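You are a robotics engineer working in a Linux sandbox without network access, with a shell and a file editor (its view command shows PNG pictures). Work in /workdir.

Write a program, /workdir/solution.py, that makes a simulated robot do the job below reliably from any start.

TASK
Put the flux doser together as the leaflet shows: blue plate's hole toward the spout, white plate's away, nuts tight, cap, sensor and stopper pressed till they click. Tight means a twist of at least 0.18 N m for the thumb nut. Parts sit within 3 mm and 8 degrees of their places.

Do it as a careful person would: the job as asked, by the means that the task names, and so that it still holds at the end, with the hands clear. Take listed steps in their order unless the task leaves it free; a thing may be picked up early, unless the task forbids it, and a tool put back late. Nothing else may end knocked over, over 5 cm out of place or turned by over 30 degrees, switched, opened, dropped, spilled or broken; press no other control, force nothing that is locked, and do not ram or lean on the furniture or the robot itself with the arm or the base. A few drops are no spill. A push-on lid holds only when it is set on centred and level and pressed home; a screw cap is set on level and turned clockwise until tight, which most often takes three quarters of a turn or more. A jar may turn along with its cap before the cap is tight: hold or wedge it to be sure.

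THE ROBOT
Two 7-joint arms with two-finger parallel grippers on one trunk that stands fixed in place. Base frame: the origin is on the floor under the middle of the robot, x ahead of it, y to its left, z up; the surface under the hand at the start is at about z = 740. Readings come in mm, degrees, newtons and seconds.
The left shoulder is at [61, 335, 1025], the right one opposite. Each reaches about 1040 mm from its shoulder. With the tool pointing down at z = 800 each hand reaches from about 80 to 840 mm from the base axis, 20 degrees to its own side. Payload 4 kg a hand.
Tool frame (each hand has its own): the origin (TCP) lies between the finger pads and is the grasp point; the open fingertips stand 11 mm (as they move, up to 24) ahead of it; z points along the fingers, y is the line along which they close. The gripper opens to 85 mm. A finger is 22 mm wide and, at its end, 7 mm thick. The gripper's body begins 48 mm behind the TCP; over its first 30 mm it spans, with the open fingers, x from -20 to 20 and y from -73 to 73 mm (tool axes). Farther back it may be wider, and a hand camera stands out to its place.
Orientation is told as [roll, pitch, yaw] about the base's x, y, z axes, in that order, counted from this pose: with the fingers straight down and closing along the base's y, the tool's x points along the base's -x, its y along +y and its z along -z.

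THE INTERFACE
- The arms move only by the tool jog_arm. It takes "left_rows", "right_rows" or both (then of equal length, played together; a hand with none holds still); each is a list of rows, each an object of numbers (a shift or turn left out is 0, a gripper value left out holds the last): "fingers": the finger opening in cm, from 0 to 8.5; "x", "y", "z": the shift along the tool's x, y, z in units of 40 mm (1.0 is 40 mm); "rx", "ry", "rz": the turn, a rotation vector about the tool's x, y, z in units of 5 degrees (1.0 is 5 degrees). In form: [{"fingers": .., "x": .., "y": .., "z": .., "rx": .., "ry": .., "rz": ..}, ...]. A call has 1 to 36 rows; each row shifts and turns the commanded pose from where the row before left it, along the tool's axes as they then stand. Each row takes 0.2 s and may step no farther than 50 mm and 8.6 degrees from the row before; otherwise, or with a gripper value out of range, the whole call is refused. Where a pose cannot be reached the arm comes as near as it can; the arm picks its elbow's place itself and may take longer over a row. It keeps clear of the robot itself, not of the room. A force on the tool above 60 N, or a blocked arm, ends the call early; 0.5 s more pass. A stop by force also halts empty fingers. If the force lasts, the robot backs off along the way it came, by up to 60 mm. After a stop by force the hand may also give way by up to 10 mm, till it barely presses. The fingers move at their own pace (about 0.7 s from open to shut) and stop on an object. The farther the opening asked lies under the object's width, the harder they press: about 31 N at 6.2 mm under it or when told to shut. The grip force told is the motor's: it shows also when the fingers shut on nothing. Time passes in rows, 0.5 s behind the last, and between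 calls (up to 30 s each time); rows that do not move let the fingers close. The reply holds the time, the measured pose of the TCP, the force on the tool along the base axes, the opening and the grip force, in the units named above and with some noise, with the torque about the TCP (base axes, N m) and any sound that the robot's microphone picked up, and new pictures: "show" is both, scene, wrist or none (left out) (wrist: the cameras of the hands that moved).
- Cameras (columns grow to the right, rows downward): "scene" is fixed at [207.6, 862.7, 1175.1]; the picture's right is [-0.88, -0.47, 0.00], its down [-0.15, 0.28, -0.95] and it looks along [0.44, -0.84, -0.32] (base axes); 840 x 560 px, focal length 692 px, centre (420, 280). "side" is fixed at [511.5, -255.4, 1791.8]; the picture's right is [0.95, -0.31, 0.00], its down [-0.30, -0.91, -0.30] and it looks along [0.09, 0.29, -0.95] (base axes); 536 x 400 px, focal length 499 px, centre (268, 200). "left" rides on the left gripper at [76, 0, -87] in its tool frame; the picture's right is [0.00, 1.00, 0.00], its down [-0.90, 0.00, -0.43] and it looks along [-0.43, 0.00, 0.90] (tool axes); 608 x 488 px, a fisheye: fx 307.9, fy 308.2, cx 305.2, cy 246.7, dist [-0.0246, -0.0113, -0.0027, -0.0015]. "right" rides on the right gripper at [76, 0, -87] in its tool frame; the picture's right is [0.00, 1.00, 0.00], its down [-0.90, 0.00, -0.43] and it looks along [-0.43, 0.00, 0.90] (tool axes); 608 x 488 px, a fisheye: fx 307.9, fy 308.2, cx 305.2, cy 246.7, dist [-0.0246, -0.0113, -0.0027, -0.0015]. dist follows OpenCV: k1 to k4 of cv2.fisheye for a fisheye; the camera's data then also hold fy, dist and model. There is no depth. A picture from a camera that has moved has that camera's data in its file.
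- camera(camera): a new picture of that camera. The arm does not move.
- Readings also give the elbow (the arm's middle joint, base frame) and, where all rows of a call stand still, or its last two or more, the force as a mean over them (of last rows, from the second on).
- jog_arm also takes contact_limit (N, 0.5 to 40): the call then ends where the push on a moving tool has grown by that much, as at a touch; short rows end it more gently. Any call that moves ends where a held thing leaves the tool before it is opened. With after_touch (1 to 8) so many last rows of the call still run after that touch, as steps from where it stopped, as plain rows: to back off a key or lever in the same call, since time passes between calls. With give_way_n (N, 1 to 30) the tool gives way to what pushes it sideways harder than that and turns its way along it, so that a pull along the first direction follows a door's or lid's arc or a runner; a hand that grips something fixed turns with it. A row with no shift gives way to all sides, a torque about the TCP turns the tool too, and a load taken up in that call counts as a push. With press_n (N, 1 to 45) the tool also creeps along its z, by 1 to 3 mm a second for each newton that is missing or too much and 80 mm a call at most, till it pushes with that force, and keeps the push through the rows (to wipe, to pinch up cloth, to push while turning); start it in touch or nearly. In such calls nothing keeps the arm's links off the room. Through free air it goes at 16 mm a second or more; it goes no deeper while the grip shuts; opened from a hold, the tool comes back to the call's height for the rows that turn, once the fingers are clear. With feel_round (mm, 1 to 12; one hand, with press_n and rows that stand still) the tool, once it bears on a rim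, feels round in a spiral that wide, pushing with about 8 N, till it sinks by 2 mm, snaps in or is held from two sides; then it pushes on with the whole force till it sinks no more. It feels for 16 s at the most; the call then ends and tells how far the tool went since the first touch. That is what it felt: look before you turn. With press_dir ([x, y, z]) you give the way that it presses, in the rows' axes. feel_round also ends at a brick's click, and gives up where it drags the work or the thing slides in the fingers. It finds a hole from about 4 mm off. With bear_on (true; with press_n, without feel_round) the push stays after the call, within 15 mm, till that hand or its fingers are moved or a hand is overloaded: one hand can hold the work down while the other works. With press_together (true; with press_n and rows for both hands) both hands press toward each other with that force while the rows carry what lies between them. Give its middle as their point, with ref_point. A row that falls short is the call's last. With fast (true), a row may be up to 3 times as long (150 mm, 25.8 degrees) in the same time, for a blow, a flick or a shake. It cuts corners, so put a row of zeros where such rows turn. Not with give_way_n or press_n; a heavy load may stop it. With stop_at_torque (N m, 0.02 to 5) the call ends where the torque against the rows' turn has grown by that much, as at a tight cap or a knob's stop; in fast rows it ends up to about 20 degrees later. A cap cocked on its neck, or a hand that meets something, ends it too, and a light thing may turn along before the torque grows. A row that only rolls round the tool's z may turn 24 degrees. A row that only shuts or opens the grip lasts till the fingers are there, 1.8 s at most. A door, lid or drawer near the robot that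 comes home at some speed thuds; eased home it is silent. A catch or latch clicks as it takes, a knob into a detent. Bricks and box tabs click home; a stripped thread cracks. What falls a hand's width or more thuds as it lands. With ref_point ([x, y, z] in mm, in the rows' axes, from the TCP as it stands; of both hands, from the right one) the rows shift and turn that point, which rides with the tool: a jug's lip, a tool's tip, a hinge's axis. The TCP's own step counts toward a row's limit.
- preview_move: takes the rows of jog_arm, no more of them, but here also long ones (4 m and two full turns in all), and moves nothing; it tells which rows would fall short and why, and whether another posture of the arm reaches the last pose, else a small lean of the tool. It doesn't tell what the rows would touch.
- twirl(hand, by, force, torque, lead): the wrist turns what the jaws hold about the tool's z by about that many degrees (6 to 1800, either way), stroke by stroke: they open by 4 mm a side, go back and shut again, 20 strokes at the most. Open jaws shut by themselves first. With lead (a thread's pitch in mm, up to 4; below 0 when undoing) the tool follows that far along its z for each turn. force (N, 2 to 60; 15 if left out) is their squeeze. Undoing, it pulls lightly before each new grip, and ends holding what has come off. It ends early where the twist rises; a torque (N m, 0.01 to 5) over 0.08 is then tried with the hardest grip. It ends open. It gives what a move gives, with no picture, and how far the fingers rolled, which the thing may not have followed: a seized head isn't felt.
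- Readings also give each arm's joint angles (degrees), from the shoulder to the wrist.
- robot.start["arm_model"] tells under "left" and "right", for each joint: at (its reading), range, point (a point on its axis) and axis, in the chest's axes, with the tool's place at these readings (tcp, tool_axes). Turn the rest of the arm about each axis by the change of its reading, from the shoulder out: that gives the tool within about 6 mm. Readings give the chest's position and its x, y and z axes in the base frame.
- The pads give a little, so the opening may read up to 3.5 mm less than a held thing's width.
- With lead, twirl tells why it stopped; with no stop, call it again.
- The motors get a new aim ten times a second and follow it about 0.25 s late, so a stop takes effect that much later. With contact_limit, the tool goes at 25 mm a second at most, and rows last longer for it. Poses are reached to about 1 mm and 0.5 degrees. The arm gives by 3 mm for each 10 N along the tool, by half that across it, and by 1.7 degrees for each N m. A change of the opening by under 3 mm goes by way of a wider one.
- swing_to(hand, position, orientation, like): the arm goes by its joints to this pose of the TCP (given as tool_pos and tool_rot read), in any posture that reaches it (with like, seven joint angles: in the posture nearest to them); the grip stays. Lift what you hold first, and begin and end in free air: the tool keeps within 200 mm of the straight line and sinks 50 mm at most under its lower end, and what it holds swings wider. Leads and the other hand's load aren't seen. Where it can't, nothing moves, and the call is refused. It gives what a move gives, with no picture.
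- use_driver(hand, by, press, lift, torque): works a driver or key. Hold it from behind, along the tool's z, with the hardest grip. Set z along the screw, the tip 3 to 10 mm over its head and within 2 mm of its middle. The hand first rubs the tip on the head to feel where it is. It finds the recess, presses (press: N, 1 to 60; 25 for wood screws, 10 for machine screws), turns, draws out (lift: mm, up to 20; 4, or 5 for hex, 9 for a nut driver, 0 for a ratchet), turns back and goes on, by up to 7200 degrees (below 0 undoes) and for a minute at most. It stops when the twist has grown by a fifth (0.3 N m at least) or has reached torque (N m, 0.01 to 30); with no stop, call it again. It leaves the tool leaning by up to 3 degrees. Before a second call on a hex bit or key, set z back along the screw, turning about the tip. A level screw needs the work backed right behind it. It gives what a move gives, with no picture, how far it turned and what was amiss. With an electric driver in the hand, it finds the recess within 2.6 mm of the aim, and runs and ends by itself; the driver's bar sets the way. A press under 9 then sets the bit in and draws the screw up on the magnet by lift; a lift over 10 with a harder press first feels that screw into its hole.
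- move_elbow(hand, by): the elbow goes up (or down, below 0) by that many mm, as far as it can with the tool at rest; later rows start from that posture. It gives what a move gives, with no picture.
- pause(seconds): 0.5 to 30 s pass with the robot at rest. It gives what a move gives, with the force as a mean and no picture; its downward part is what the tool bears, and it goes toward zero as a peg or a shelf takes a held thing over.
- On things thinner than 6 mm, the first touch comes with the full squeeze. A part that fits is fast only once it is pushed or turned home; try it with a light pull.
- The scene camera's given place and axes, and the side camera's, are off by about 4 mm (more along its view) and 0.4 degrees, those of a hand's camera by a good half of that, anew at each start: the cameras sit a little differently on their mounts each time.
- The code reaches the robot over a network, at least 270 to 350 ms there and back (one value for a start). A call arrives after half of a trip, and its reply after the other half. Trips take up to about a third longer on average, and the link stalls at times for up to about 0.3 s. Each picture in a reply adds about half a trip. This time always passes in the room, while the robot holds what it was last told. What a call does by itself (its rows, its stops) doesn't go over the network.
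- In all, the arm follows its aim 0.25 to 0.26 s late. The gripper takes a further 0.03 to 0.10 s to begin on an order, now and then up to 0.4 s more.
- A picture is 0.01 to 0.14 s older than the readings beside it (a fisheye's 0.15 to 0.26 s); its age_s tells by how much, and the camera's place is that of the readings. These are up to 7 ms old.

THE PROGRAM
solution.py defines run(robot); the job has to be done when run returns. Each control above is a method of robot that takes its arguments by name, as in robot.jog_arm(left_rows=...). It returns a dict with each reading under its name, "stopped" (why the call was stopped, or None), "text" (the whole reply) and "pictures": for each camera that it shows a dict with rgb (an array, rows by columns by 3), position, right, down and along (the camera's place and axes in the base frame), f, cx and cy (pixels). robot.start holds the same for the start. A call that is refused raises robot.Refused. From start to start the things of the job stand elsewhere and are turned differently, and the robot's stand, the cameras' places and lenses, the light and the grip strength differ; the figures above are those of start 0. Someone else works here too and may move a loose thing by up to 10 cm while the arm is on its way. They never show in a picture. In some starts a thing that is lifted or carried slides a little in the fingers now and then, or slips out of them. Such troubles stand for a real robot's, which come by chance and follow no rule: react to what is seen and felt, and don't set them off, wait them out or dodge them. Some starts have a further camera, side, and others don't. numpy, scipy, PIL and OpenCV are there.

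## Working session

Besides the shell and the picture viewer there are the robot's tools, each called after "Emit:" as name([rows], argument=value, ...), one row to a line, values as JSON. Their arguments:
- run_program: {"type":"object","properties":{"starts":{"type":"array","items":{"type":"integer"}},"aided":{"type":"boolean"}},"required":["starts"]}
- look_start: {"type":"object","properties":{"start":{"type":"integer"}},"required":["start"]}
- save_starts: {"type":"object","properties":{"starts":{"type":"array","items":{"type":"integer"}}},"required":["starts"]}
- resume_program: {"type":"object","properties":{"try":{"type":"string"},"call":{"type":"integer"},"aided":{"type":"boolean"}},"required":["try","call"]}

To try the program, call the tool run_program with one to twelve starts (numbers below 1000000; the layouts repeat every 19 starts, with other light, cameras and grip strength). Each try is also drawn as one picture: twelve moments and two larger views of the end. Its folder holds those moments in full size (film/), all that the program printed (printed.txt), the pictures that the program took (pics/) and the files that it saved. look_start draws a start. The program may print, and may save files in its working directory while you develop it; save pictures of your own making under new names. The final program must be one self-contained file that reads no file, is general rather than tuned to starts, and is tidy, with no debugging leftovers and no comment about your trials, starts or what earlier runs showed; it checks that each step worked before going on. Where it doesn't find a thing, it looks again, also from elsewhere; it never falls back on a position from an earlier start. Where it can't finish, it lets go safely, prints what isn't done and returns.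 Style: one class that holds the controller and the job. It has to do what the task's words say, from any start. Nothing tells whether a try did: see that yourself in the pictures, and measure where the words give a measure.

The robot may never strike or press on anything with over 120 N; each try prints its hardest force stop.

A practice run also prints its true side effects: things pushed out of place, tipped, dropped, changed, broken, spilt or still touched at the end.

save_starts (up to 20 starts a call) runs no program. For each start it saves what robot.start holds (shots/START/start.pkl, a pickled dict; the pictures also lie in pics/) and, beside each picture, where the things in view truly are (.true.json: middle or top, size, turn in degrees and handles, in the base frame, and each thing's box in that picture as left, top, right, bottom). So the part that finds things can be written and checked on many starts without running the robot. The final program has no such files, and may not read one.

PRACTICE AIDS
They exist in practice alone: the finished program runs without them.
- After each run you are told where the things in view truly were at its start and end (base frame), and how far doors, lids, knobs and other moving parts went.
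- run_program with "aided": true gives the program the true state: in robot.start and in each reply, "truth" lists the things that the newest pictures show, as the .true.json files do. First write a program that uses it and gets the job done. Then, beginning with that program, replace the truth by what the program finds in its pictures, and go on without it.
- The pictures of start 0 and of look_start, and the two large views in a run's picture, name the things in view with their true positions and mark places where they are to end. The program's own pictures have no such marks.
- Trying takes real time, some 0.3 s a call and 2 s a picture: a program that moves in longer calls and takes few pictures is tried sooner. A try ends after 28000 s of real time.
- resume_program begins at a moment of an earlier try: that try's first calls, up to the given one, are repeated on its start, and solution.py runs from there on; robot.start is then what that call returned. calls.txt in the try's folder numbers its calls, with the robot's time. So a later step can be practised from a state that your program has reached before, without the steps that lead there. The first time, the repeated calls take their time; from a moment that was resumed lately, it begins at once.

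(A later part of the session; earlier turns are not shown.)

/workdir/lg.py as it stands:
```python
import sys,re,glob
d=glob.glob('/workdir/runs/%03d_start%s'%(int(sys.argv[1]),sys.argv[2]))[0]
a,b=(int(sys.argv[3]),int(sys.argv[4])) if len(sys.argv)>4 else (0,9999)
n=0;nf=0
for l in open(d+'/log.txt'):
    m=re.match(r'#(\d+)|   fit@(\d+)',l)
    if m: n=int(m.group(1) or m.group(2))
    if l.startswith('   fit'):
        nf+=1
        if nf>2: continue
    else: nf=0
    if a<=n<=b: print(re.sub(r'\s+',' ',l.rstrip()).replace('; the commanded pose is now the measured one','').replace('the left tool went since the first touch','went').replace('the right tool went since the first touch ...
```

```bash
cd /workdir && ls runs | tr '\n' ' '; ls runs/013_start46 | head -30; python3 lg.py 13 46 0 400 | head -330 | cut -c1-170
```

```text
002_start0 003_start2 004_start2 005_start19 005_start20 005_start21 006_start22 006_start23 006_start24 006_start25 006_start26 006_start27 006_start28 006_start29 007_start30 007_start31 007_start32 007_start33 007_start34 007_start35 007_start36 007_start37 008_start2 009_start2 010_start2 011_start2 012_start38 012_start40 012_start47 013_start39 013_start41 013_start42 013_start43 013_start44 013_start45 013_start46 013_start48 013_start49 013_start50 013_start51 013_start52 calls.txt
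film
film.png
log.txt
pics
printed.txt
solution.py
state_104.pkl
state_127.pkl
state_136.pkl
state_148.pkl
state_181.pkl
state_228.pkl
state_239.pkl
state_249.pkl
state_44.pkl
state_55.pkl
state_70.pkl
state_81.pkl
state_90.pkl
t004.pkl
t006.pkl
t008.pkl
t010.pkl
t012.pkl
t014.pkl
t017.pkl
t019.pkl
t021.pkl
t023.pkl
#1 2 swi l 379.9 400.1 1080.4 / -0.2 0.0 45.1 w85.1
#2 4 swi r 379.6 -399.9 1080.6 / 0.2 0.0 -45.1 w85.1
#3 7 jog l rows=7 431.1 339.8 983.6 / 0.3 -0.1 35.3 w85.1
#5 10 jog l rows=10 619.7 369.5 984.2 / -0.3 0.1 34.8 w85.1
#7 13 jog l rows=9 770.7 380.6 1030.0 / 0.2 -20.1 34.9 w85.1
#9 17 jog l rows=12 758.7 136.2 1029.7 / 0.2 -20.1 34.9 w85.1
#11 20 jog l rows=9 621.3 109.4 986.3 / -0.3 0.4 35.0 w85.1
#13 24 jog l rows=10 429.2 100.3 986.0 / 0.0 -0.3 35.1 w85.1
#15 28 jog l rows=13 377.3 400.4 1081.8 / 0.0 -0.1 44.8 w85.1
#16 30 jog r rows=7 429.9 -340.4 984.7 / -0.4 0.0 -35.0 w85.1
#18 34 jog r rows=10 618.7 -371.7 985.0 / 0.4 0.1 -35.0 w85.1
#20 37 jog r rows=9 770.3 -377.7 1030.4 / 0.1 -20.1 -35.2 w85.1
#22 41 jog r rows=11 759.8 -132.8 1029.5 / -0.2 -19.9 -34.6 w85.1
#24 44 jog r rows=9 621.0 -111.4 984.8 / 0.0 -0.4 -34.9 w85.1
#26 47 jog r rows=10 428.2 -100.0 985.2 / 0.1 0.2 -35.0 w85.1
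#28 73 jog r rows=10 534.1 61.3 955.3 / 0.0 0.4 -0.3 w85.1
#30 77 jog r rows=16 538.0 31.7 955.6 / 0.1 0.2 -85.0 w85.1
#32 82 jog r rows=17 475.2 55.7 955.0 / 0.2 0.1 -175.1 w85.1
#34 87 jog r rows=16 533.4 60.9 954.9 / 0.0 0.2 94.9 w85.1
 fit@35 11 [-0.08 -3.8 0. 0. 0. -0.27] 0.74 [ 0.22 -0.51 -0.35 -0.11 0.3 0.07]
#36 97 jog r rows=34 378.7 -398.9 1078.1 / 0.1 0.1 -44.9 w85.1
#37 100 jog l rows=15 541.2 61.9 953.0 / -0.2 0.2 10.4 w85.1
#39 105 jog l rows=16 533.0 92.8 954.4 / -0.2 -0.4 95.3 w85.1
#41 110 jog l rows=17 478.7 57.9 955.7 / 0.3 0.0 -174.9 w85.1
#43 115 jog l rows=17 535.4 64.0 953.7 / 0.1 0.0 -84.4 w85.1
 fit@44 11 [-0.14 0.21 0. 0. 0. 0.07] 0.75 [-0.85 0.96 4.41 -0.24 0.08 -0. ]
CHECKPOINT survey 44
== pick blue plate 14.5 left [ 15. 0. 22. 0. 0. 180.] at [550.74 217.91 740. ] to [537.16 63.12 802. ]
#45 122 jog l rows=20 565.0 217.9 828.0 / -0.1 -0.5 178.8 w72.4
 fit@46 5 [ 4.17 2.79 0. 0. 0. -0.41] 0.91
 fit@46 5 [-0. 0. 0. 0. 0. -0.] 0.85
#47 126 jog l rows=8 imit=5 571.8 220.2 761.9 / 0.1 0.1 178.3 w72.4
#48 128 jog l rows=1 571.8 220.0 762.8 / 0.2 0.1 178.2 w54.1
#49 134 jog l rows=24 526.7 77.4 954.7 / 0.5 0.3 -55.3 w54.1
 fit@50 5 [-1.66 -0.01 0.09 0. -0. -0.23] 0.67
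 before TRUE blue plate off [ 0.6 -0.7 -0. ] tilt 0 | after late off [-0.3 0.7 -0.1] tilt 0 own tilt 0.4
 fit@50 11 [-0.09 -0.28 0. 0. 0. 0.1 ] 0.82
 home [526.79 78.33 824.71 0.2 0.1 -55.1 ] held [ 18.5 0.13 22.71 0.2 0.1 -179.86]
#51 137 jog l rows=28 imit=7 526.7 77.0 926.7 / 0.0 -0.1 -55.4 w54.1 stopped in row 8 (left hand): the force on the tool changed by as much as was asked; the commanded po
#52 149 jog l rows=3 ss_n=10 ound=3 526.5 78.1 846.5 / -0.2 -1.8 -55.4 w54.1 went: [-0.3, 1.1, -80.2]
#53 151 jog l rows=6 imit=7 526.7 78.9 825.2 / 0.2 0.0 -55.3 w54.1 TOUCH 6
#54 154 jog l rows=8 527.2 78.7 949.1 / 0.1 -0.5 -55.3 w64.4
 fit@55 5 [ 0.35 -0.44 -0. 0. 0. -0.09] 0.63
 seated True TRUE blue plate off [-0.2 0.9 -0.2] tilt 0
CHECKPOINT blue plate real 287 55
== pick wheel 4.6 left [ 0. 0. 24.3 0. 0. 45. ] at [564.39 348.49 740. ] to [537.16 63.12 812. ]
#56 161 jog l rows=25 563.7 349.9 831.5 / -0.2 -0.1 159.3 w57.9
 fit@57 6 [ 0.28 -0.33 0. 0. 0. 1.65] 0.19
!! Trouble: the wheel is not where it was.
#58 163 jog l rows=4 562.7 349.1 834.4 / -0.2 -0.1 159.3 w64.5
#59 167 jog l rows=15 564.2 350.3 963.8 / -0.1 0.0 91.7 w85.1
 fit@60 6 [-0.45 -0.44 0. 0. 0. -0.13] 0.86
== pick wheel 4.6 left [ 0. 0. 24.3 0. 0. 45. ] at [568.16 349.9 740. ] to [537.16 63.12 812. ]
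#61 172 jog l rows=14 568.4 347.8 830.3 / 0.1 -0.2 158.8 w58.1
 fit@62 6 [0.36 0.16 0. 0. 0. 0.08] 0.86
#63 176 jog l rows=8 imit=5 567.0 350.0 764.8 / 0.1 -0.2 159.3 w58.1
#64 178 jog l rows=1 568.0 350.3 765.1 / 0.2 -0.2 159.3 w40.0
#65 182 jog l rows=15 535.9 61.9 900.5 / 0.0 0.1 169.9 w40.0
 fit@66 6 [-0.5 0.34 -0.14 0. -0. 0.17] 0.66
 before TRUE wheel off [ 0.1 0.1 -0.6] tilt 0 | after heel off [ 0.1 0.7 -0.5] tilt 0 own tilt 0.4
 fit@66 16 [ 0.49 -0.14 0. 0. 0. -0.12] 0.58
 home [537.09 64.28 837.24 0.2 -0.2 169.48] held [ 0.51 -0.46 25.24 0.2 -0.2 44.94]
#67 186 jog l rows=15 imit=7 538.0 64.0 873.1 / 0.4 -0.3 169.4 w40.0 TOUCH 9
#68 198 jog l rows=3 ss_n=10 ound=3 536.0 64.3 837.3 / 0.3 1.3 169.2 w40.0 went: [-0.9, -0.2, -0.1] | stopped in row 3 (left hand): it sank and bears again, or is held fr
#69 200 jog l rows=7 534.7 64.3 949.6 / 0.3 1.4 169.2 w50.2
 fit@70 6 [ 0.03 0.22 0.08 0. 0. -0.35] 0.86
 seated True TRUE wheel off [-1.2 0.9 -0.2] tilt 0
CHECKPOINT wheel real 375 70
== pick housing 12.6 left [-15. 0. 22. 0. 0. 0.] at [661.06 236.7 740. ] to [537.16 63.12 812. ]
#71 205 jog l rows=15 663.3 221.7 827.3 / 0.1 -0.1 94.8 w71.9
 fit@72 4 [ 1.93 -2.58 0. 0. 0. 0.02] 0.81
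#73 209 jog l rows=8 imit=5 664.0 223.5 761.3 / 0.1 -0.1 94.8 w71.9
#74 211 jog l rows=1 664.2 223.4 761.7 / 0.0 -0.2 94.8 w54.1
#75 215 jog l rows=12 546.1 50.5 956.7 / 0.1 0.2 124.3 w54.1
 fit@76 4 [-0.25 -0.25 -0.13 0. 0. -0.1 ] 0.6
 fit@76 4 [ 0.03 -0.38 -0.48 0.01 -0.6 -0.05] 0.66
 before TRUE housing off [ 0.6 -0.2 -0.1] tilt 0 | after sing off [ 0.2 -0.1 -0. ] tilt 0 own tilt 0.4
 fit@76 22 [ 0.79 0.08 -0. 0. 0. 0.02] 0.74
 home [545.12 51.11 833.83 -0. -0.2 124.83] held [-15.2 0.21 21.83 -0. -0.2 0.14]
#77 218 jog l rows=27 imit=7 545.0 52.0 926.0 / 0.0 -0.2 124.7 w54.1 TOUCH 9
#78 230 jog l rows=3 ss_n=10 ound=3 545.0 50.3 846.0 / -0.9 -3.5 125.1 F 0.8 -2.3 -1.1 T -0.1 -0.03 -0.03 w54.1 went: [0.1, -1.6, -80.0]
#79 232 jog l rows=4 imit=7 545.6 51.4 833.8 / -0.1 -0.4 125.0 w54.1 TOUCH 4
#80 234 jog l rows=7 546.1 49.7 950.1 / -0.2 -0.8 125.0 w64.4
 fit@81 4 [ 0.43 0.13 -0.76 0. 0. 0.21] 0.67
 seated True TRUE housing off [-0.2 0.9 -0.2] tilt 0
CHECKPOINT housing real 453 81
== pick white plate 38.2 left [ -2.78 0. 23.34 0. 8. 180. ] at [764.76 136.78 740. ] to [537.16 63.12 824. ]
#82 239 jog l rows=13 763.4 138.5 827.6 / 0.0 7.8 89.8 w72.8
 fit@83 7 [-2.81 2.12 0. 0. 0. -0.06] 0.85
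 fit@83 7 [ 0.01 -0. 0. 0. 0. -0. ] 0.82
#84 243 jog l rows=7 imit=5 766.7 143.2 762.9 / 0.0 7.8 89.9 w72.8
#85 245 jog l rows=1 767.4 143.3 763.4 / -0.2 8.2 89.8 w54.2
#86 253 jog l rows=35 540.7 59.0 956.7 / -0.2 8.3 -55.5 w54.2
 fit@87 7 [ 0.64 -0.31 0.24 0.01 0. -0.08] 0.42
 fit@87 7 [-1.64 -0.31 0.41 -0.03 0.09 -0.05] 0.8
 before TRUE white plate off [ 0.5 -1. -0.3] tilt 0 | after late off [-0.7 0.1 -0.7] tilt 0 own tilt 0.0
 fit@87 26 [ 0.11 -0.01 0. 0. 0. 0.11] 0.91
 home [538.12 61.36 846.99 -0.24 8.29 -55.37] held [ -2.1 0.23 22.99 -0.24 8.29 179.86]
#88 260 jog l rows=24 imit=7 537.3 61.4 848.0 / -0.2 8.2 -55.5 w54.2 TOUCH 24
#89 262 jog l rows=7 538.0 62.4 950.7 / -0.2 8.2 -55.5 w64.8
 fit@90 7 [ 0.49 0.84 0.17 0. 0. -0.17] 0.82
 seated True TRUE white plate off [-2.2 0.9 0. ] tilt 0
CHECKPOINT white plate real 530 90
== pick stirrer 4.7 left [ 0. 0. 31.25 0. 0. 45. ] at [383.38 302.04 740. ] to [537.16 63.12 834. ]
#91 269 jog l rows=28 381.6 301.2 837.1 / 0.1 -0.4 139.2 w42.9
 fit@92 4 [-0.91 0.05 0. 0. 0. -0.2 ] 0.28
!! Trouble: the stirrer is not where it was.
#93 272 jog l rows=4 381.6 301.2 837.1 / 0.1 -0.4 139.2 w48.7
#94 276 jog l rows=13 381.8 302.5 964.5 / -0.3 0.2 84.4 w85.3
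 fit@95 4 [-0.31 0.56 0. 0. 0. 5.18] 0.82
== pick stirrer 4.7 left [ 0. 0. 31.25 0. 0. 45. ] at [386.82 303.74 740. ] to [537.16 63.12 834. ]
#96 281 jog l rows=13 388.1 304.5 837.1 / 0.1 -0.1 139.2 w43.6
 fit@97 4 [ 0.55 0.26 0. 0. 0. -0.24] 0.8
#98 285 jog l rows=8 imit=5 385.8 303.3 770.2 / -0.3 0.0 139.2 w43.6
#99 286 jog l rows=1 385.9 303.1 770.5 / -0.3 0.1 139.2 w25.3
#100 290 jog l rows=15 537.1 61.6 907.9 / -0.5 0.0 169.7 w25.3
 fit@101 4 [-0.16 -0.26 -0.01 -0. 0. 0.19] 0.65
 before TRUE stirrer off [ 0.2 0.1 -0.4] tilt 0 | after rrer off [-0.1 0.1 -0.4] tilt 0 own tilt 0.2
 fit@101 33 [ 0.58 0.86 0. 0. 0. -0.02] 0.59
 home [536.08 62.88 864.52 -0.3 0.1 169.59] held [-0.16 0.17 30.52 -0.3 0.1 44.95]
#102 294 jog l rows=10 imit=7 536.2 63.9 864.9 / -0.2 0.2 169.7 w25.3 TOUCH 10
#103 296 jog l rows=6 536.9 64.9 950.3 / -0.1 0.2 169.7 w35.5
 fit@104 4 [ 0.65 0.89 0.04 0. 0. -0.05] 0.78
 seated True TRUE stirrer off [-1.2 0.9 0. ] tilt 0
CHECKPOINT stirrer real 592 104
== pick cap 17.3 left [ 6.67 0. 29.29 0. 16. 0. ] at [848.14 309.27 740. ] to [725. 300. 740.]
#105 303 jog l rows=19 841.2 307.7 832.3 / 0.0 15.9 179.6 w35.5
 fit@106 1 [ 0. -0.79 0. 0. 0. 0. ] 0.3
!! Trouble: the cap is not where it was.
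#107 305 jog l rows=4 841.5 308.0 836.1 / 0.0 15.9 179.6 w41.9
#108 311 jog l rows=21 744.6 310.9 965.2 / 0.2 0.0 88.2 w84.9
 fit@109 1 [0.93 0.39 0. 0. 0. 0. ] 0.92
== pick cap 17.8 left [ 6.67 0. 29.29 0. 16. 0. ] at [851.07 311.67 740. ] to [725. 300. 740.]
#110 318 jog l rows=21 844.7 313.1 833.8 / -0.2 16.1 179.9 w34.5
 fit@111 1 [-0.61 -0.08 0. 0. 0. 0. ] 0.89
#112 322 jog l rows=7 imit=5 846.4 310.6 769.5 / -0.2 16.1 179.9 w34.5
#113 323 jog l rows=1 846.1 310.8 769.2 / 0.3 16.3 -179.9 w15.6
#114 327 jog l rows=15 718.7 298.9 800.0 / 0.1 15.9 -180.0 w15.6
 fit@115 1 [-0.11 0.56 0.05 0. -0. -0. ] 0.64
 before TRUE cap off [-0.1 0.2 1.5] tilt 0 | after cap off [-0.2 0.7 1.4] tilt 0 own tilt 0.4
#116 331 jog l rows=10 imit=3 719.5 300.8 768.3 / 0.5 16.5 -179.9 w15.6 TOUCH 10
#117 333 jog l rows=6 719.5 301.9 834.2 / 0.5 16.5 -179.9 w26.0
== pick cap 0.1 left [ 0. 0. 27.2 0. 0. 0. ] at [725. 300. 740.] to [537.16 63.12 850.5 ]
#118 336 jog l rows=6 724.2 300.2 830.9 / -0.1 -0.1 -179.9 w34.3
 fit@119 1 [-0.45 0.12 0. 0. 0. 0. ] 0.93
#120 340 jog l rows=7 imit=5 725.3 298.3 767.2 / -0.2 -0.1 -179.9 w34.3
#121 341 jog l rows=1 725.5 298.3 767.6 / -0.2 -0.1 -179.9 w15.6
#122 345 jog l rows=15 538.3 63.9 907.4 / -0.1 0.0 154.7 w15.6
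 fit@123 1 [ 0.09 0.18 0.01 0. 0. -0. ] 0.7
 before TRUE cap off [-0.3 0. 0.5] tilt 0 | after cap off [-0.2 0.2 0.4] tilt 0 own tilt 0.1
 fit@123 37 [ 0.85 0.63 -0. 0. 0. -0.07] 0.53
 home [536.32 63.48 878.09 -0.2 -0.1 154.69] held [-0.14 -0.08 27.59 -0.2 -0.1 0.1 ]
#124 349 jog l rows=8 imit=7 536.3 63.6 879.8 / -0.1 0.1 154.7 w15.6 TOUCH 8
#125 351 jog l rows=5 ss_n=16 536.8 63.5 878.6 / -0.1 0.3 154.6 F -3.7 1.7 16.2 T 0.09 0.15 -0.01 w15.6 heard: snap
#126 353 jog l rows=6 536.0 63.5 939.7 / -0.1 0.3 154.6 w26.2
 fit@127 1 [-0.08 -0.01 -0.02 0. 0. 0. ] 0.62
 seated True TRUE cap off [-1.2 0.9 0.8] tilt 0
CHECKPOINT cap real 704 127
== pick barrel 0.1 left [ 0. 0. 46.33 0. 0. 0. ] at [ 486.46 -144.83 740. ] to [537.16 63.12 834. ]
#128 358 jog l rows=12 486.3 -144.4 850.2 / 0.0 -0.3 135.2 w70.4
 fit@129 2 [ 0.29 -1.65 0. 0. 0. 0. ] 0.59
#130 362 jog l rows=7 imit=5 488.1 -143.9 786.5 / 0.1 -0.2 135.2 w70.4
#131 364 jog l rows=1 488.2 -144.1 787.2 / 0.1 -0.2 134.8 w51.4
#132 367 jog l rows=14 536.6 63.3 928.4 / 0.1 0.0 154.7 w51.4
 fit@133 2 [ 0.37 0.09 -0.11 0. -0. 0. ] 0.65
 before TRUE barrel off [-0.7 0.4 0.3] tilt 0 | after rrel off [-0.4 0.3 0.4] tilt 0 own tilt 0.2
 fit@133 38 [ 0.91 0.85 0. 0. 0. -0.03] 0.58
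 home [537.25 62.96 881.31 0.1 -0.2 154.44] held [-1.37 -0.17 47.31 0.1 -0.2 -0.2 ]
#134 371 jog l rows=11 imit=7 536.7 63.0 881.7 / 0.1 0.0 154.2 F -0.7 0.2 4.2 T 0.04 0.1 0.0 w51.4
#135 374 jog l rows=6 537.8 63.7 947.3 / 0.1 0.1 154.2 w61.2
 fit@136 2 [-0.75 -0.26 -0.11 0. 0. -0. ] 0.38
 seated True TRUE barrel off [-2.2 0.9 0.5] tilt 0
CHECKPOINT barrel real 748 136
== pick holder 4.3 right [-31. 0. 22. 0. 0. 0.] at [641.6 -95.75 740. ] to [537.16 63.12 889. ]
#137 379 jog l rows=19 379.3 398.0 1083.4 / 0.2 0.1 45.1 w61.2
#138 382 swi l 380.2 400.0 1080.3 / 0.2 0.1 45.1 w61.2
#139 388 jog r rows=24 673.0 -97.9 827.3 / -0.1 -0.1 174.6 w72.5
 fit@140 6 [-1.06 -2.81 0. 0. 0. 0.17] 0.77
 fit@140 6 [-0.14 0.02 0. 0. 0. -0.11] 0.56
#141 392 jog r rows=8 imit=5 674.3 -97.3 762.6 / 0.3 0.1 174.6 w72.5
#142 394 jog r rows=1 674.6 -97.3 763.4 / 0.2 0.2 174.6 w54.3
#143 398 jog r rows=14 553.4 37.2 955.2 / 0.4 -0.1 124.7 w54.3
 fit@144 6 [ 0.26 -0.86 0.16 -0. 0. -0.85] 0.69
 before TRUE holder off [-0.3 1.4 0. ] tilt 0 | after lder off [-0.8 0.5 -0.1] tilt 0 own tilt 0.4
 fit@144 40 [0.24 0.06 0. 0. 0. 0.02] 0.68
 home [554.98 36.59 912.24 0.2 0.2 125.37] held [-32.2 0.39 23.24 0.2 0.2 0.69]
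#145 401 jog r rows=10 imit=7 556.6 36.6 940.3 / -0.4 0.3 125.3 w54.3 TOUCH 6
#146 408 jog r rows=3 ss_n=10 ound=3 555.3 37.3 912.7 / 0.2 -0.1 125.1 w54.3 went: [-0.7, 0.8, -14.7] | stopped in row 3 (right hand): it sank and bears again, or is held
#147 410 jog r rows=5 556.3 36.9 950.3 / 0.1 -0.1 125.1 w64.6
 fit@148 6 [ 1.26 -0.58 -0.27 0. 0. -0.08] 0.81
 seated True TRUE holder off [-0.4 1.7 0. ] tilt 0
CHECKPOINT holder real 839 148
== pick first nut 0.1 right [ 0. 0. 28.7 0. 0. 0. ] at [ 601.77 -313.05 740. ] to [511.57 100.14 903. ]
#149 415 jog r rows=16 600.6 -313.6 833.1 / 0.0 0.0 -179.9 w43.6
 fit@150 3 [-1.7 -2.03 0. 0. 0. 0. ] 0.75
#151 419 jog r rows=7 imit=5 603.5 -309.9 768.1 / 0.0 0.0 -179.9 w43.6
#152 420 jog r rows=1 603.8 -309.8 768.0 / 0.0 0.0 -179.9 w26.1
#153 425 jog r rows=18 513.3 100.9 961.9 / -0.1 0.1 -130.5 w26.1
 fit@154 3 [-0.2 0.75 -0.01 -0. 0. 0. ] 0.72
 before TRUE first nut off [-0.1 -0.7 -0.3] tilt 1 | after nut off [-0.8 -0.4 -0.3] tilt 1 own tilt 0.1
 fit@154 46 [ 0.32 -0.45 0. 0. 0. -0.01] 0.56
 home [ 511.27 101.23 931.01 0. 0. -130.24] held [-0.12 -0.75 28.01 0. 0. 0.1 ]
#155 429 jog r rows=9 imit=7 511.4 101.2 937.4 / 0.0 0.4 -130.0 w26.0 TOUCH 9
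#156 430 jog r rows=4 511.4 99.6 937.5 / -0.2 -0.6 -130.0 w34.8
#157 433 jog r rows=6 510.9 99.1 936.4 / -0.2 0.3 11.0 w34.8
#158 440 jog r rows=13 rque=0.12 510.9 99.3 937.2 / 0.3 0.5 88.8 w25.1
#159 443 jog r rows=4 511.6 99.8 936.2 / 0.0 -0.2 88.9 w35.2
#160 447 jog r rows=11 512.5 100.8 936.1 / 0.2 0.0 -12.7 w35.2
#161 453 jog r rows=12 rque=0.12 511.1 101.3 934.7 / 0.2 -0.2 88.8 F -3.6 -2.1 -0.2 T -0.03 0.06 0.04 w26.1
#162 454 jog r rows=4 513.1 100.0 937.0 / -0.1 0.3 88.7 w35.2
#163 459 jog r rows=11 512.6 99.8 936.6 / 0.0 -0.2 -12.4 w35.2
#164 464 jog r rows=12 rque=0.12 511.0 101.2 936.2 / 0.0 0.0 88.5 w25.2
#165 466 jog r rows=4 512.8 98.5 935.9 / 0.0 0.1 89.0 w34.8
#166 471 jog r rows=11 513.6 98.4 936.3 / 0.0 -0.1 -12.7 w34.8
#167 476 jog r rows=12 rque=0.12 510.7 100.9 934.9 / 0.0 -0.3 88.5 F -3.9 0.7 -0.3 T 0.04 0.05 0.02 w25.1
#168 479 jog r rows=4 514.4 96.9 933.9 / -0.3 0.1 88.6 w35.0
#169 483 jog r rows=11 514.7 97.0 935.6 / -0.2 -0.4 -12.3 w35.0
#170 489 jog r rows=12 rque=0.12 511.0 100.0 935.1 / 0.2 0.3 88.8 F -5.7 0.7 0.4 T 0.03 0.12 0.06 w25.5
#171 491 jog r rows=4 514.5 97.2 933.8 / -0.2 0.1 89.0 w34.9
#172 496 jog r rows=11 515.5 97.3 934.2 / 0.2 -0.3 -12.6 w34.9
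#173 502 jog r rows=12 rque=0.12 511.5 99.3 932.1 / 0.1 0.2 88.8 F -6.5 -0.6 0.4 T -0.02 0.09 0.03 w25.2
#174 504 jog r rows=4 514.5 98.4 934.2 / -0.4 0.0 88.7 w34.8
#175 509 jog r rows=11 514.6 98.4 933.7 / 0.2 -0.5 -12.4 w34.8
#176 515 jog r rows=12 rque=0.12 511.3 100.9 933.5 / -0.3 -0.4 88.5 F -5.7 -1.5 0.1 T 0.0 0.09 0.01 w25.1
#177 517 jog r rows=4 514.6 98.7 932.1 / -0.1 0.2 88.8 w34.8
#178 522 jog r rows=11 515.2 97.8 932.3 / -0.3 0.0 -12.5 w34.8
#179 525 jog r rows=5 rque=0.12 510.2 97.9 931.7 / -0.4 -0.4 -106.9 F -9.1 -2.2 2.1 T -0.03 0.24 0.05 w25.2
#180 527 jog r rows=4 514.5 98.2 958.0 / 0.0 -0.1 -106.5 w34.6
 fit@181 3 [ 0.47 -0.55 0.23 0. 0. -0. ] 0.75
 seated True TRUE first nut off [-0.6 0.9 0.6] tilt 0
CHECKPOINT first nut real 1237 181
== pick second nut 10.6 left [ 3.3 0. 30. 0. 8. 0. ] at [742.73 26.26 740. ] to [725. 180. 740.]
#182 533 jog r rows=19 379.2 -398.7 1077.8 / 0.0 -0.2 -45.4 w34.6
#183 539 jog l rows=20 738.2 27.0 835.0 / 0.1 8.0 150.1 w44.2
 fit@184 3 [-0.6 -3.43 0. 0. 0. -0. ] 0.71
#185 543 jog l rows=8 imit=5 743.0 32.1 769.6 / 0.2 8.0 150.1 w44.2
#186 544 jog l rows=1 743.4 32.1 770.0 / 0.1 8.1 150.1 w25.8
#187 547 jog l rows=10 722.3 180.4 800.0 / -0.1 8.0 149.9 w25.8
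 fit@188 3 [-0.07 0.06 0.04 0. 0. 0. ] 0.68
 before TRUE second nut off [-0.8 0. -0.4] tilt 0 | after nut off [-0.9 0.1 -0.4] tilt 0 own tilt 0.2
#189 551 jog l rows=10 imit=3 724.3 182.0 770.2 / -0.1 8.0 150.0 w25.8 TOUCH 10
#190 553 jog l rows=6 724.6 181.9 835.3 / -0.1 8.1 149.9 w35.6
== pick second nut 0.1 left [ 0. 0. 28.7 0. 0. 0. ] at [725. 180. 740.] to [562.76 26.11 903. ]
#191 556 jog l rows=8 724.3 179.7 833.0 / -0.1 0.0 165.0 w44.9
 fit@192 3 [-1.79 -0.83 0. 0. 0. -0. ] 0.71
#193 560 jog l rows=7 imit=5 726.3 179.3 769.1 / -0.1 0.0 165.0 w44.9
#194 562 jog l rows=1 725.7 180.6 768.0 / 0.3 0.2 165.0 w25.2
#195 565 jog l rows=13 564.6 26.5 961.8 / 0.2 -0.1 154.8 w25.2
 fit@196 3 [ 0.25 0.25 0.13 0. 0. -0. ] 0.65
 before TRUE second nut off [-0.6 0.1 -0.2] tilt 1 | after nut off [-0.3 0.2 -0.3] tilt 1 own tilt 0.3
 fit@196 49 [ 0.8 0.5 -0. 0. 0. -0.18] 0.57
 home [561.01 27.2 930.86 0.3 0.2 154.48] held [ 1.03 -0.39 27.86 0.3 0.2 -0. ]
#197 569 jog l rows=8 imit=7 561.3 27.1 937.2 / 0.3 0.6 154.4 F 2.3 1.9 0.3 T -0.03 0.04 0.02 w25.2 TOUCH 8
#198 571 jog l rows=4 561.9 24.2 936.6 / 0.1 -0.3 154.4 w35.1
#199 574 jog l rows=6 561.7 25.0 936.9 / -0.1 0.2 -64.5 w35.1
#200 579 jog l rows=12 rque=0.12 562.7 27.3 935.7 / 0.3 0.1 36.9 F -3.6 3.2 -0.2 T 0.05 0.08 -0.01 w25.1
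#201 581 jog l rows=4 562.5 23.9 937.6 / 0.2 0.1 37.0 w34.8
#202 586 jog l rows=10 562.0 24.1 937.1 / 0.0 -0.1 -88.0 w34.8
#203 590 jog l rows=11 rque=0.12 561.1 26.1 936.9 / 0.1 0.0 37.1 F -4.8 5.2 0.4 T 0.1 0.06 -0.01 w24.9
#204 593 jog l rows=4 563.7 23.7 935.3 / 0.1 0.0 36.8 w34.6
#205 597 jog l rows=10 563.8 23.5 935.6 / 0.1 -0.2 -87.8 w34.6
#206 602 jog l rows=11 rque=0.12 561.8 26.8 934.4 / 0.4 0.3 37.1 F -3.8 5.7 -0.6 T 0.11 0.11 -0.01 w25.4
#207 604 jog l rows=4 563.7 23.4 936.3 / -0.3 -0.1 37.1 w34.9
#208 608 jog l rows=10 564.6 23.5 937.2 / 0.6 -0.4 -87.9 w34.9
#209 613 jog l rows=11 rque=0.12 561.5 26.4 934.8 / 0.2 0.1 37.0 F -7.9 6.8 -0.5 T 0.12 0.07 0.02 w24.8
#210 616 jog l rows=4 565.0 23.2 936.8 / -0.6 -0.4 37.1 w34.8
#211 620 jog l rows=10 565.2 21.6 935.7 / 0.8 -0.5 -88.0 w34.8
#212 622 jog l rows=11 rque=0.12 559.9 23.8 935.9 / -0.4 -0.3 -130.4 F 1.9 2.0 -0.1 T 0.03 0.01 0.0 w25.7 stopped in row 4 (left hand): the held thing left the tool
#213 624 jog l rows=4 560.5 24.0 961.0 / -0.3 -0.2 -130.4 w35.8
 fit@214 3 [ 0.18 -0.78 -0.1 0. 0. -0. ] 0.29
 seated True TRUE second nut off [-0.8 0.9 3.6] tilt 0
#215 629 jog l rows=15 562.1 25.1 968.1 / 0.2 0.2 148.3 w35.8
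#216 631 jog l rows=5 imit=6 562.5 27.0 932.5 / -0.1 -0.3 148.3 w38.4
#217 694 twi l by=900 rque=0.26 lead=1.0 561.6 26.9 931.7 / -0.2 -0.6 -32.0 w38.8 fingers rolled: 900.0 | strokes: 6
#218 745 twi l by=900 rque=0.26 lead=1.0 562.1 26.1 930.0 / -0.8 0.7 134.0 w39.0 fingers rolled: 399.0 | strokes: 5 | stopped: the twist at the wrist rose to the torque a
#219 747 jog l rows=5 563.0 25.9 965.7 / -0.8 0.7 134.0 w49.0
#220 750 jog l rows=8 510.8 99.7 967.1 / 0.2 -0.2 152.7 w37.9
#221 752 jog l rows=5 imit=6 511.1 101.2 931.6 / -0.1 0.0 152.6 w37.9
#222 785 twi l by=900 rque=0.26 lead=1.0 511.0 100.8 932.1 / -0.2 -0.2 74.9 w39.1 fingers rolled: 232.0 | strokes: 4 | stopped: it turns too hard, or the strokes slip, at
#223 788 jog l rows=5 512.1 100.9 965.5 / -0.2 -0.1 74.9 w49.1
#224 792 jog l rows=15 559.8 25.2 967.0 / -0.1 -0.2 148.3 w38.4
#225 794 jog l rows=5 imit=6 563.5 27.1 931.6 / -0.1 -0.2 148.3 w38.4
#226 807 twi l by=900 rque=0.26 lead=1.0 562.4 26.1 932.3 / 0.0 0.1 131.8 w39.2 fingers rolled: 12.0 | strokes: 2 | stopped: the twist at the wrist rose to the torque ask
#227 809 jog l rows=5 562.2 26.6 965.2 / 0.0 0.2 131.8 w49.1
 fit@228 6 [ 0.72 -0.22 -1.38 -0.1 3.13 -0.32] 0.8
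 fit@228 6 [ 0.96 -0.21 -0.12 -0.06 0.06 -0.34] 0.81
 holder tilt 0.05820115065675865 TRUE holder off [-0.4 1.7 0. ] tilt 0 TRUE first nut off [-0.6 0.9 0.6] tilt 0 TRUE second nut off [-0.8 0.9 -0.4] tilt 0
CHECKPOINT second nut real 2154 228
== pick stopper 1.7 right [ 0. 0. 39.7 0. 0. 0. ] at [680.37 -25.51 740. ] to [537.16 63.12 893. ]
#229 815 jog l rows=16 378.5 400.3 1080.2 / 0.2 0.1 45.1 w49.1
#230 818 swi l 380.0 399.7 1080.1 / 0.4 0.2 45.2 w49.1
#231 823 jog r rows=20 679.5 -24.7 844.4 / 0.1 -0.1 -149.9 w34.6
 fit@232 3 [-2.78 -1.27 0. 0. 0. 0. ] 0.71
#233 827 jog r rows=7 imit=5 683.2 -24.4 780.2 / 0.1 -0.1 -149.9 w34.6
#234 829 jog r rows=1 683.2 -24.5 780.3 / 0.1 -0.1 -149.9 w15.6
#235 833 jog r rows=17 537.2 62.4 959.6 / 0.3 0.1 -85.6 w15.6
 fit@236 3 [ 0.18 -0.02 0.02 0. -0. -0. ] 0.45
 fit@236 3 [-0.54 0.07 1.54 -0.03 -0.38 -0. ] 0.47
 before TRUE stopper off [-0.4 -0.3 1. ] tilt 0 | after pper off [-0.4 -0.1 1. ] tilt 0 own tilt 0.3
 fit@236 52 [ 0.23 0.09 0. 0. 0. -0.42] 0.57
 home [536.88 63.61 933.27 0.1 -0.1 -85.65] held [-0.36 -0.05 40.27 0.1 -0.1 0.1 ]
#237 837 jog r rows=8 imit=7 536.5 64.8 933.6 / 0.2 0.1 -85.7 w15.6 heard: snap | TOUCH 8
#238 839 jog r rows=4 536.4 64.9 959.1 / -0.2 0.0 -85.7 w25.6
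 fit@239 3 [-0.18 -0.15 0.01 0. 0. -0. ] 0.51
 seated True TRUE stopper off [-0.2 0.9 0.3] tilt 0
CHECKPOINT stopper real 2202 239
== pick sensor 0.3 left [ 0. 0. 48.1 0. 0. 0. ] at [691.91 109.25 740. ] to [502.62 39.24 891. ]
#240 845 jog r rows=19 380.7 -399.4 1080.7 / 0.0 0.0 -44.9 w25.6
#241 850 jog l rows=22 691.5 108.0 851.8 / 0.1 -0.2 164.9 w36.1
 fit@242 3 [-0.24 -2.44 0. 0. 0. 0. ] 0.46
#243 855 jog l rows=7 imit=5 694.1 112.5 789.0 / -0.2 0.2 164.9 w36.1
#244 856 jog l rows=1 694.8 112.1 790.1 / -0.2 0.2 164.9 w17.9
#245 860 jog l rows=13 502.7 39.5 970.8 / 0.0 0.5 169.7 w17.9
 fit@246 3 [-0.22 0.23 -0.09 -0. 0. -0. ] 0.4
 fit@246 3 [-0.13 0.22 0.02 -0.02 1.75 -0.01] 0.47
 before TRUE sensor off [-0.1 0.1 -0.5] tilt 0 | after nsor off [-0.2 0.4 -0.4] tilt 0 own tilt 0.4
 fit@246 55 [ 0.64 0.03 0. 0. 0. -0.21] 0.65
 home [503.71 39.64 941.18 -0.2 0.2 169.35] held [-1.58 -0.06 50.18 -0.2 0.2 -0.1 ]
#247 864 jog l rows=8 imit=7 503.6 40.0 941.7 / -0.3 -0.2 169.7 w17.9 heard: snap | TOUCH 8
#248 865 jog l rows=4 504.5 39.3 968.0 / -0.3 -0.1 169.7 w27.7
 fit@249 3 [ 0.89 -0.05 -0.05 0. 0. 0. ] 0.51
 seated True TRUE sensor off [-0.6 1.8 1.2] tilt 0
CHECKPOINT sensor real 2243 249
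#250 871 jog l rows=21 380.5 400.3 1077.3 / -0.1 0.0 44.5 w27.7
```

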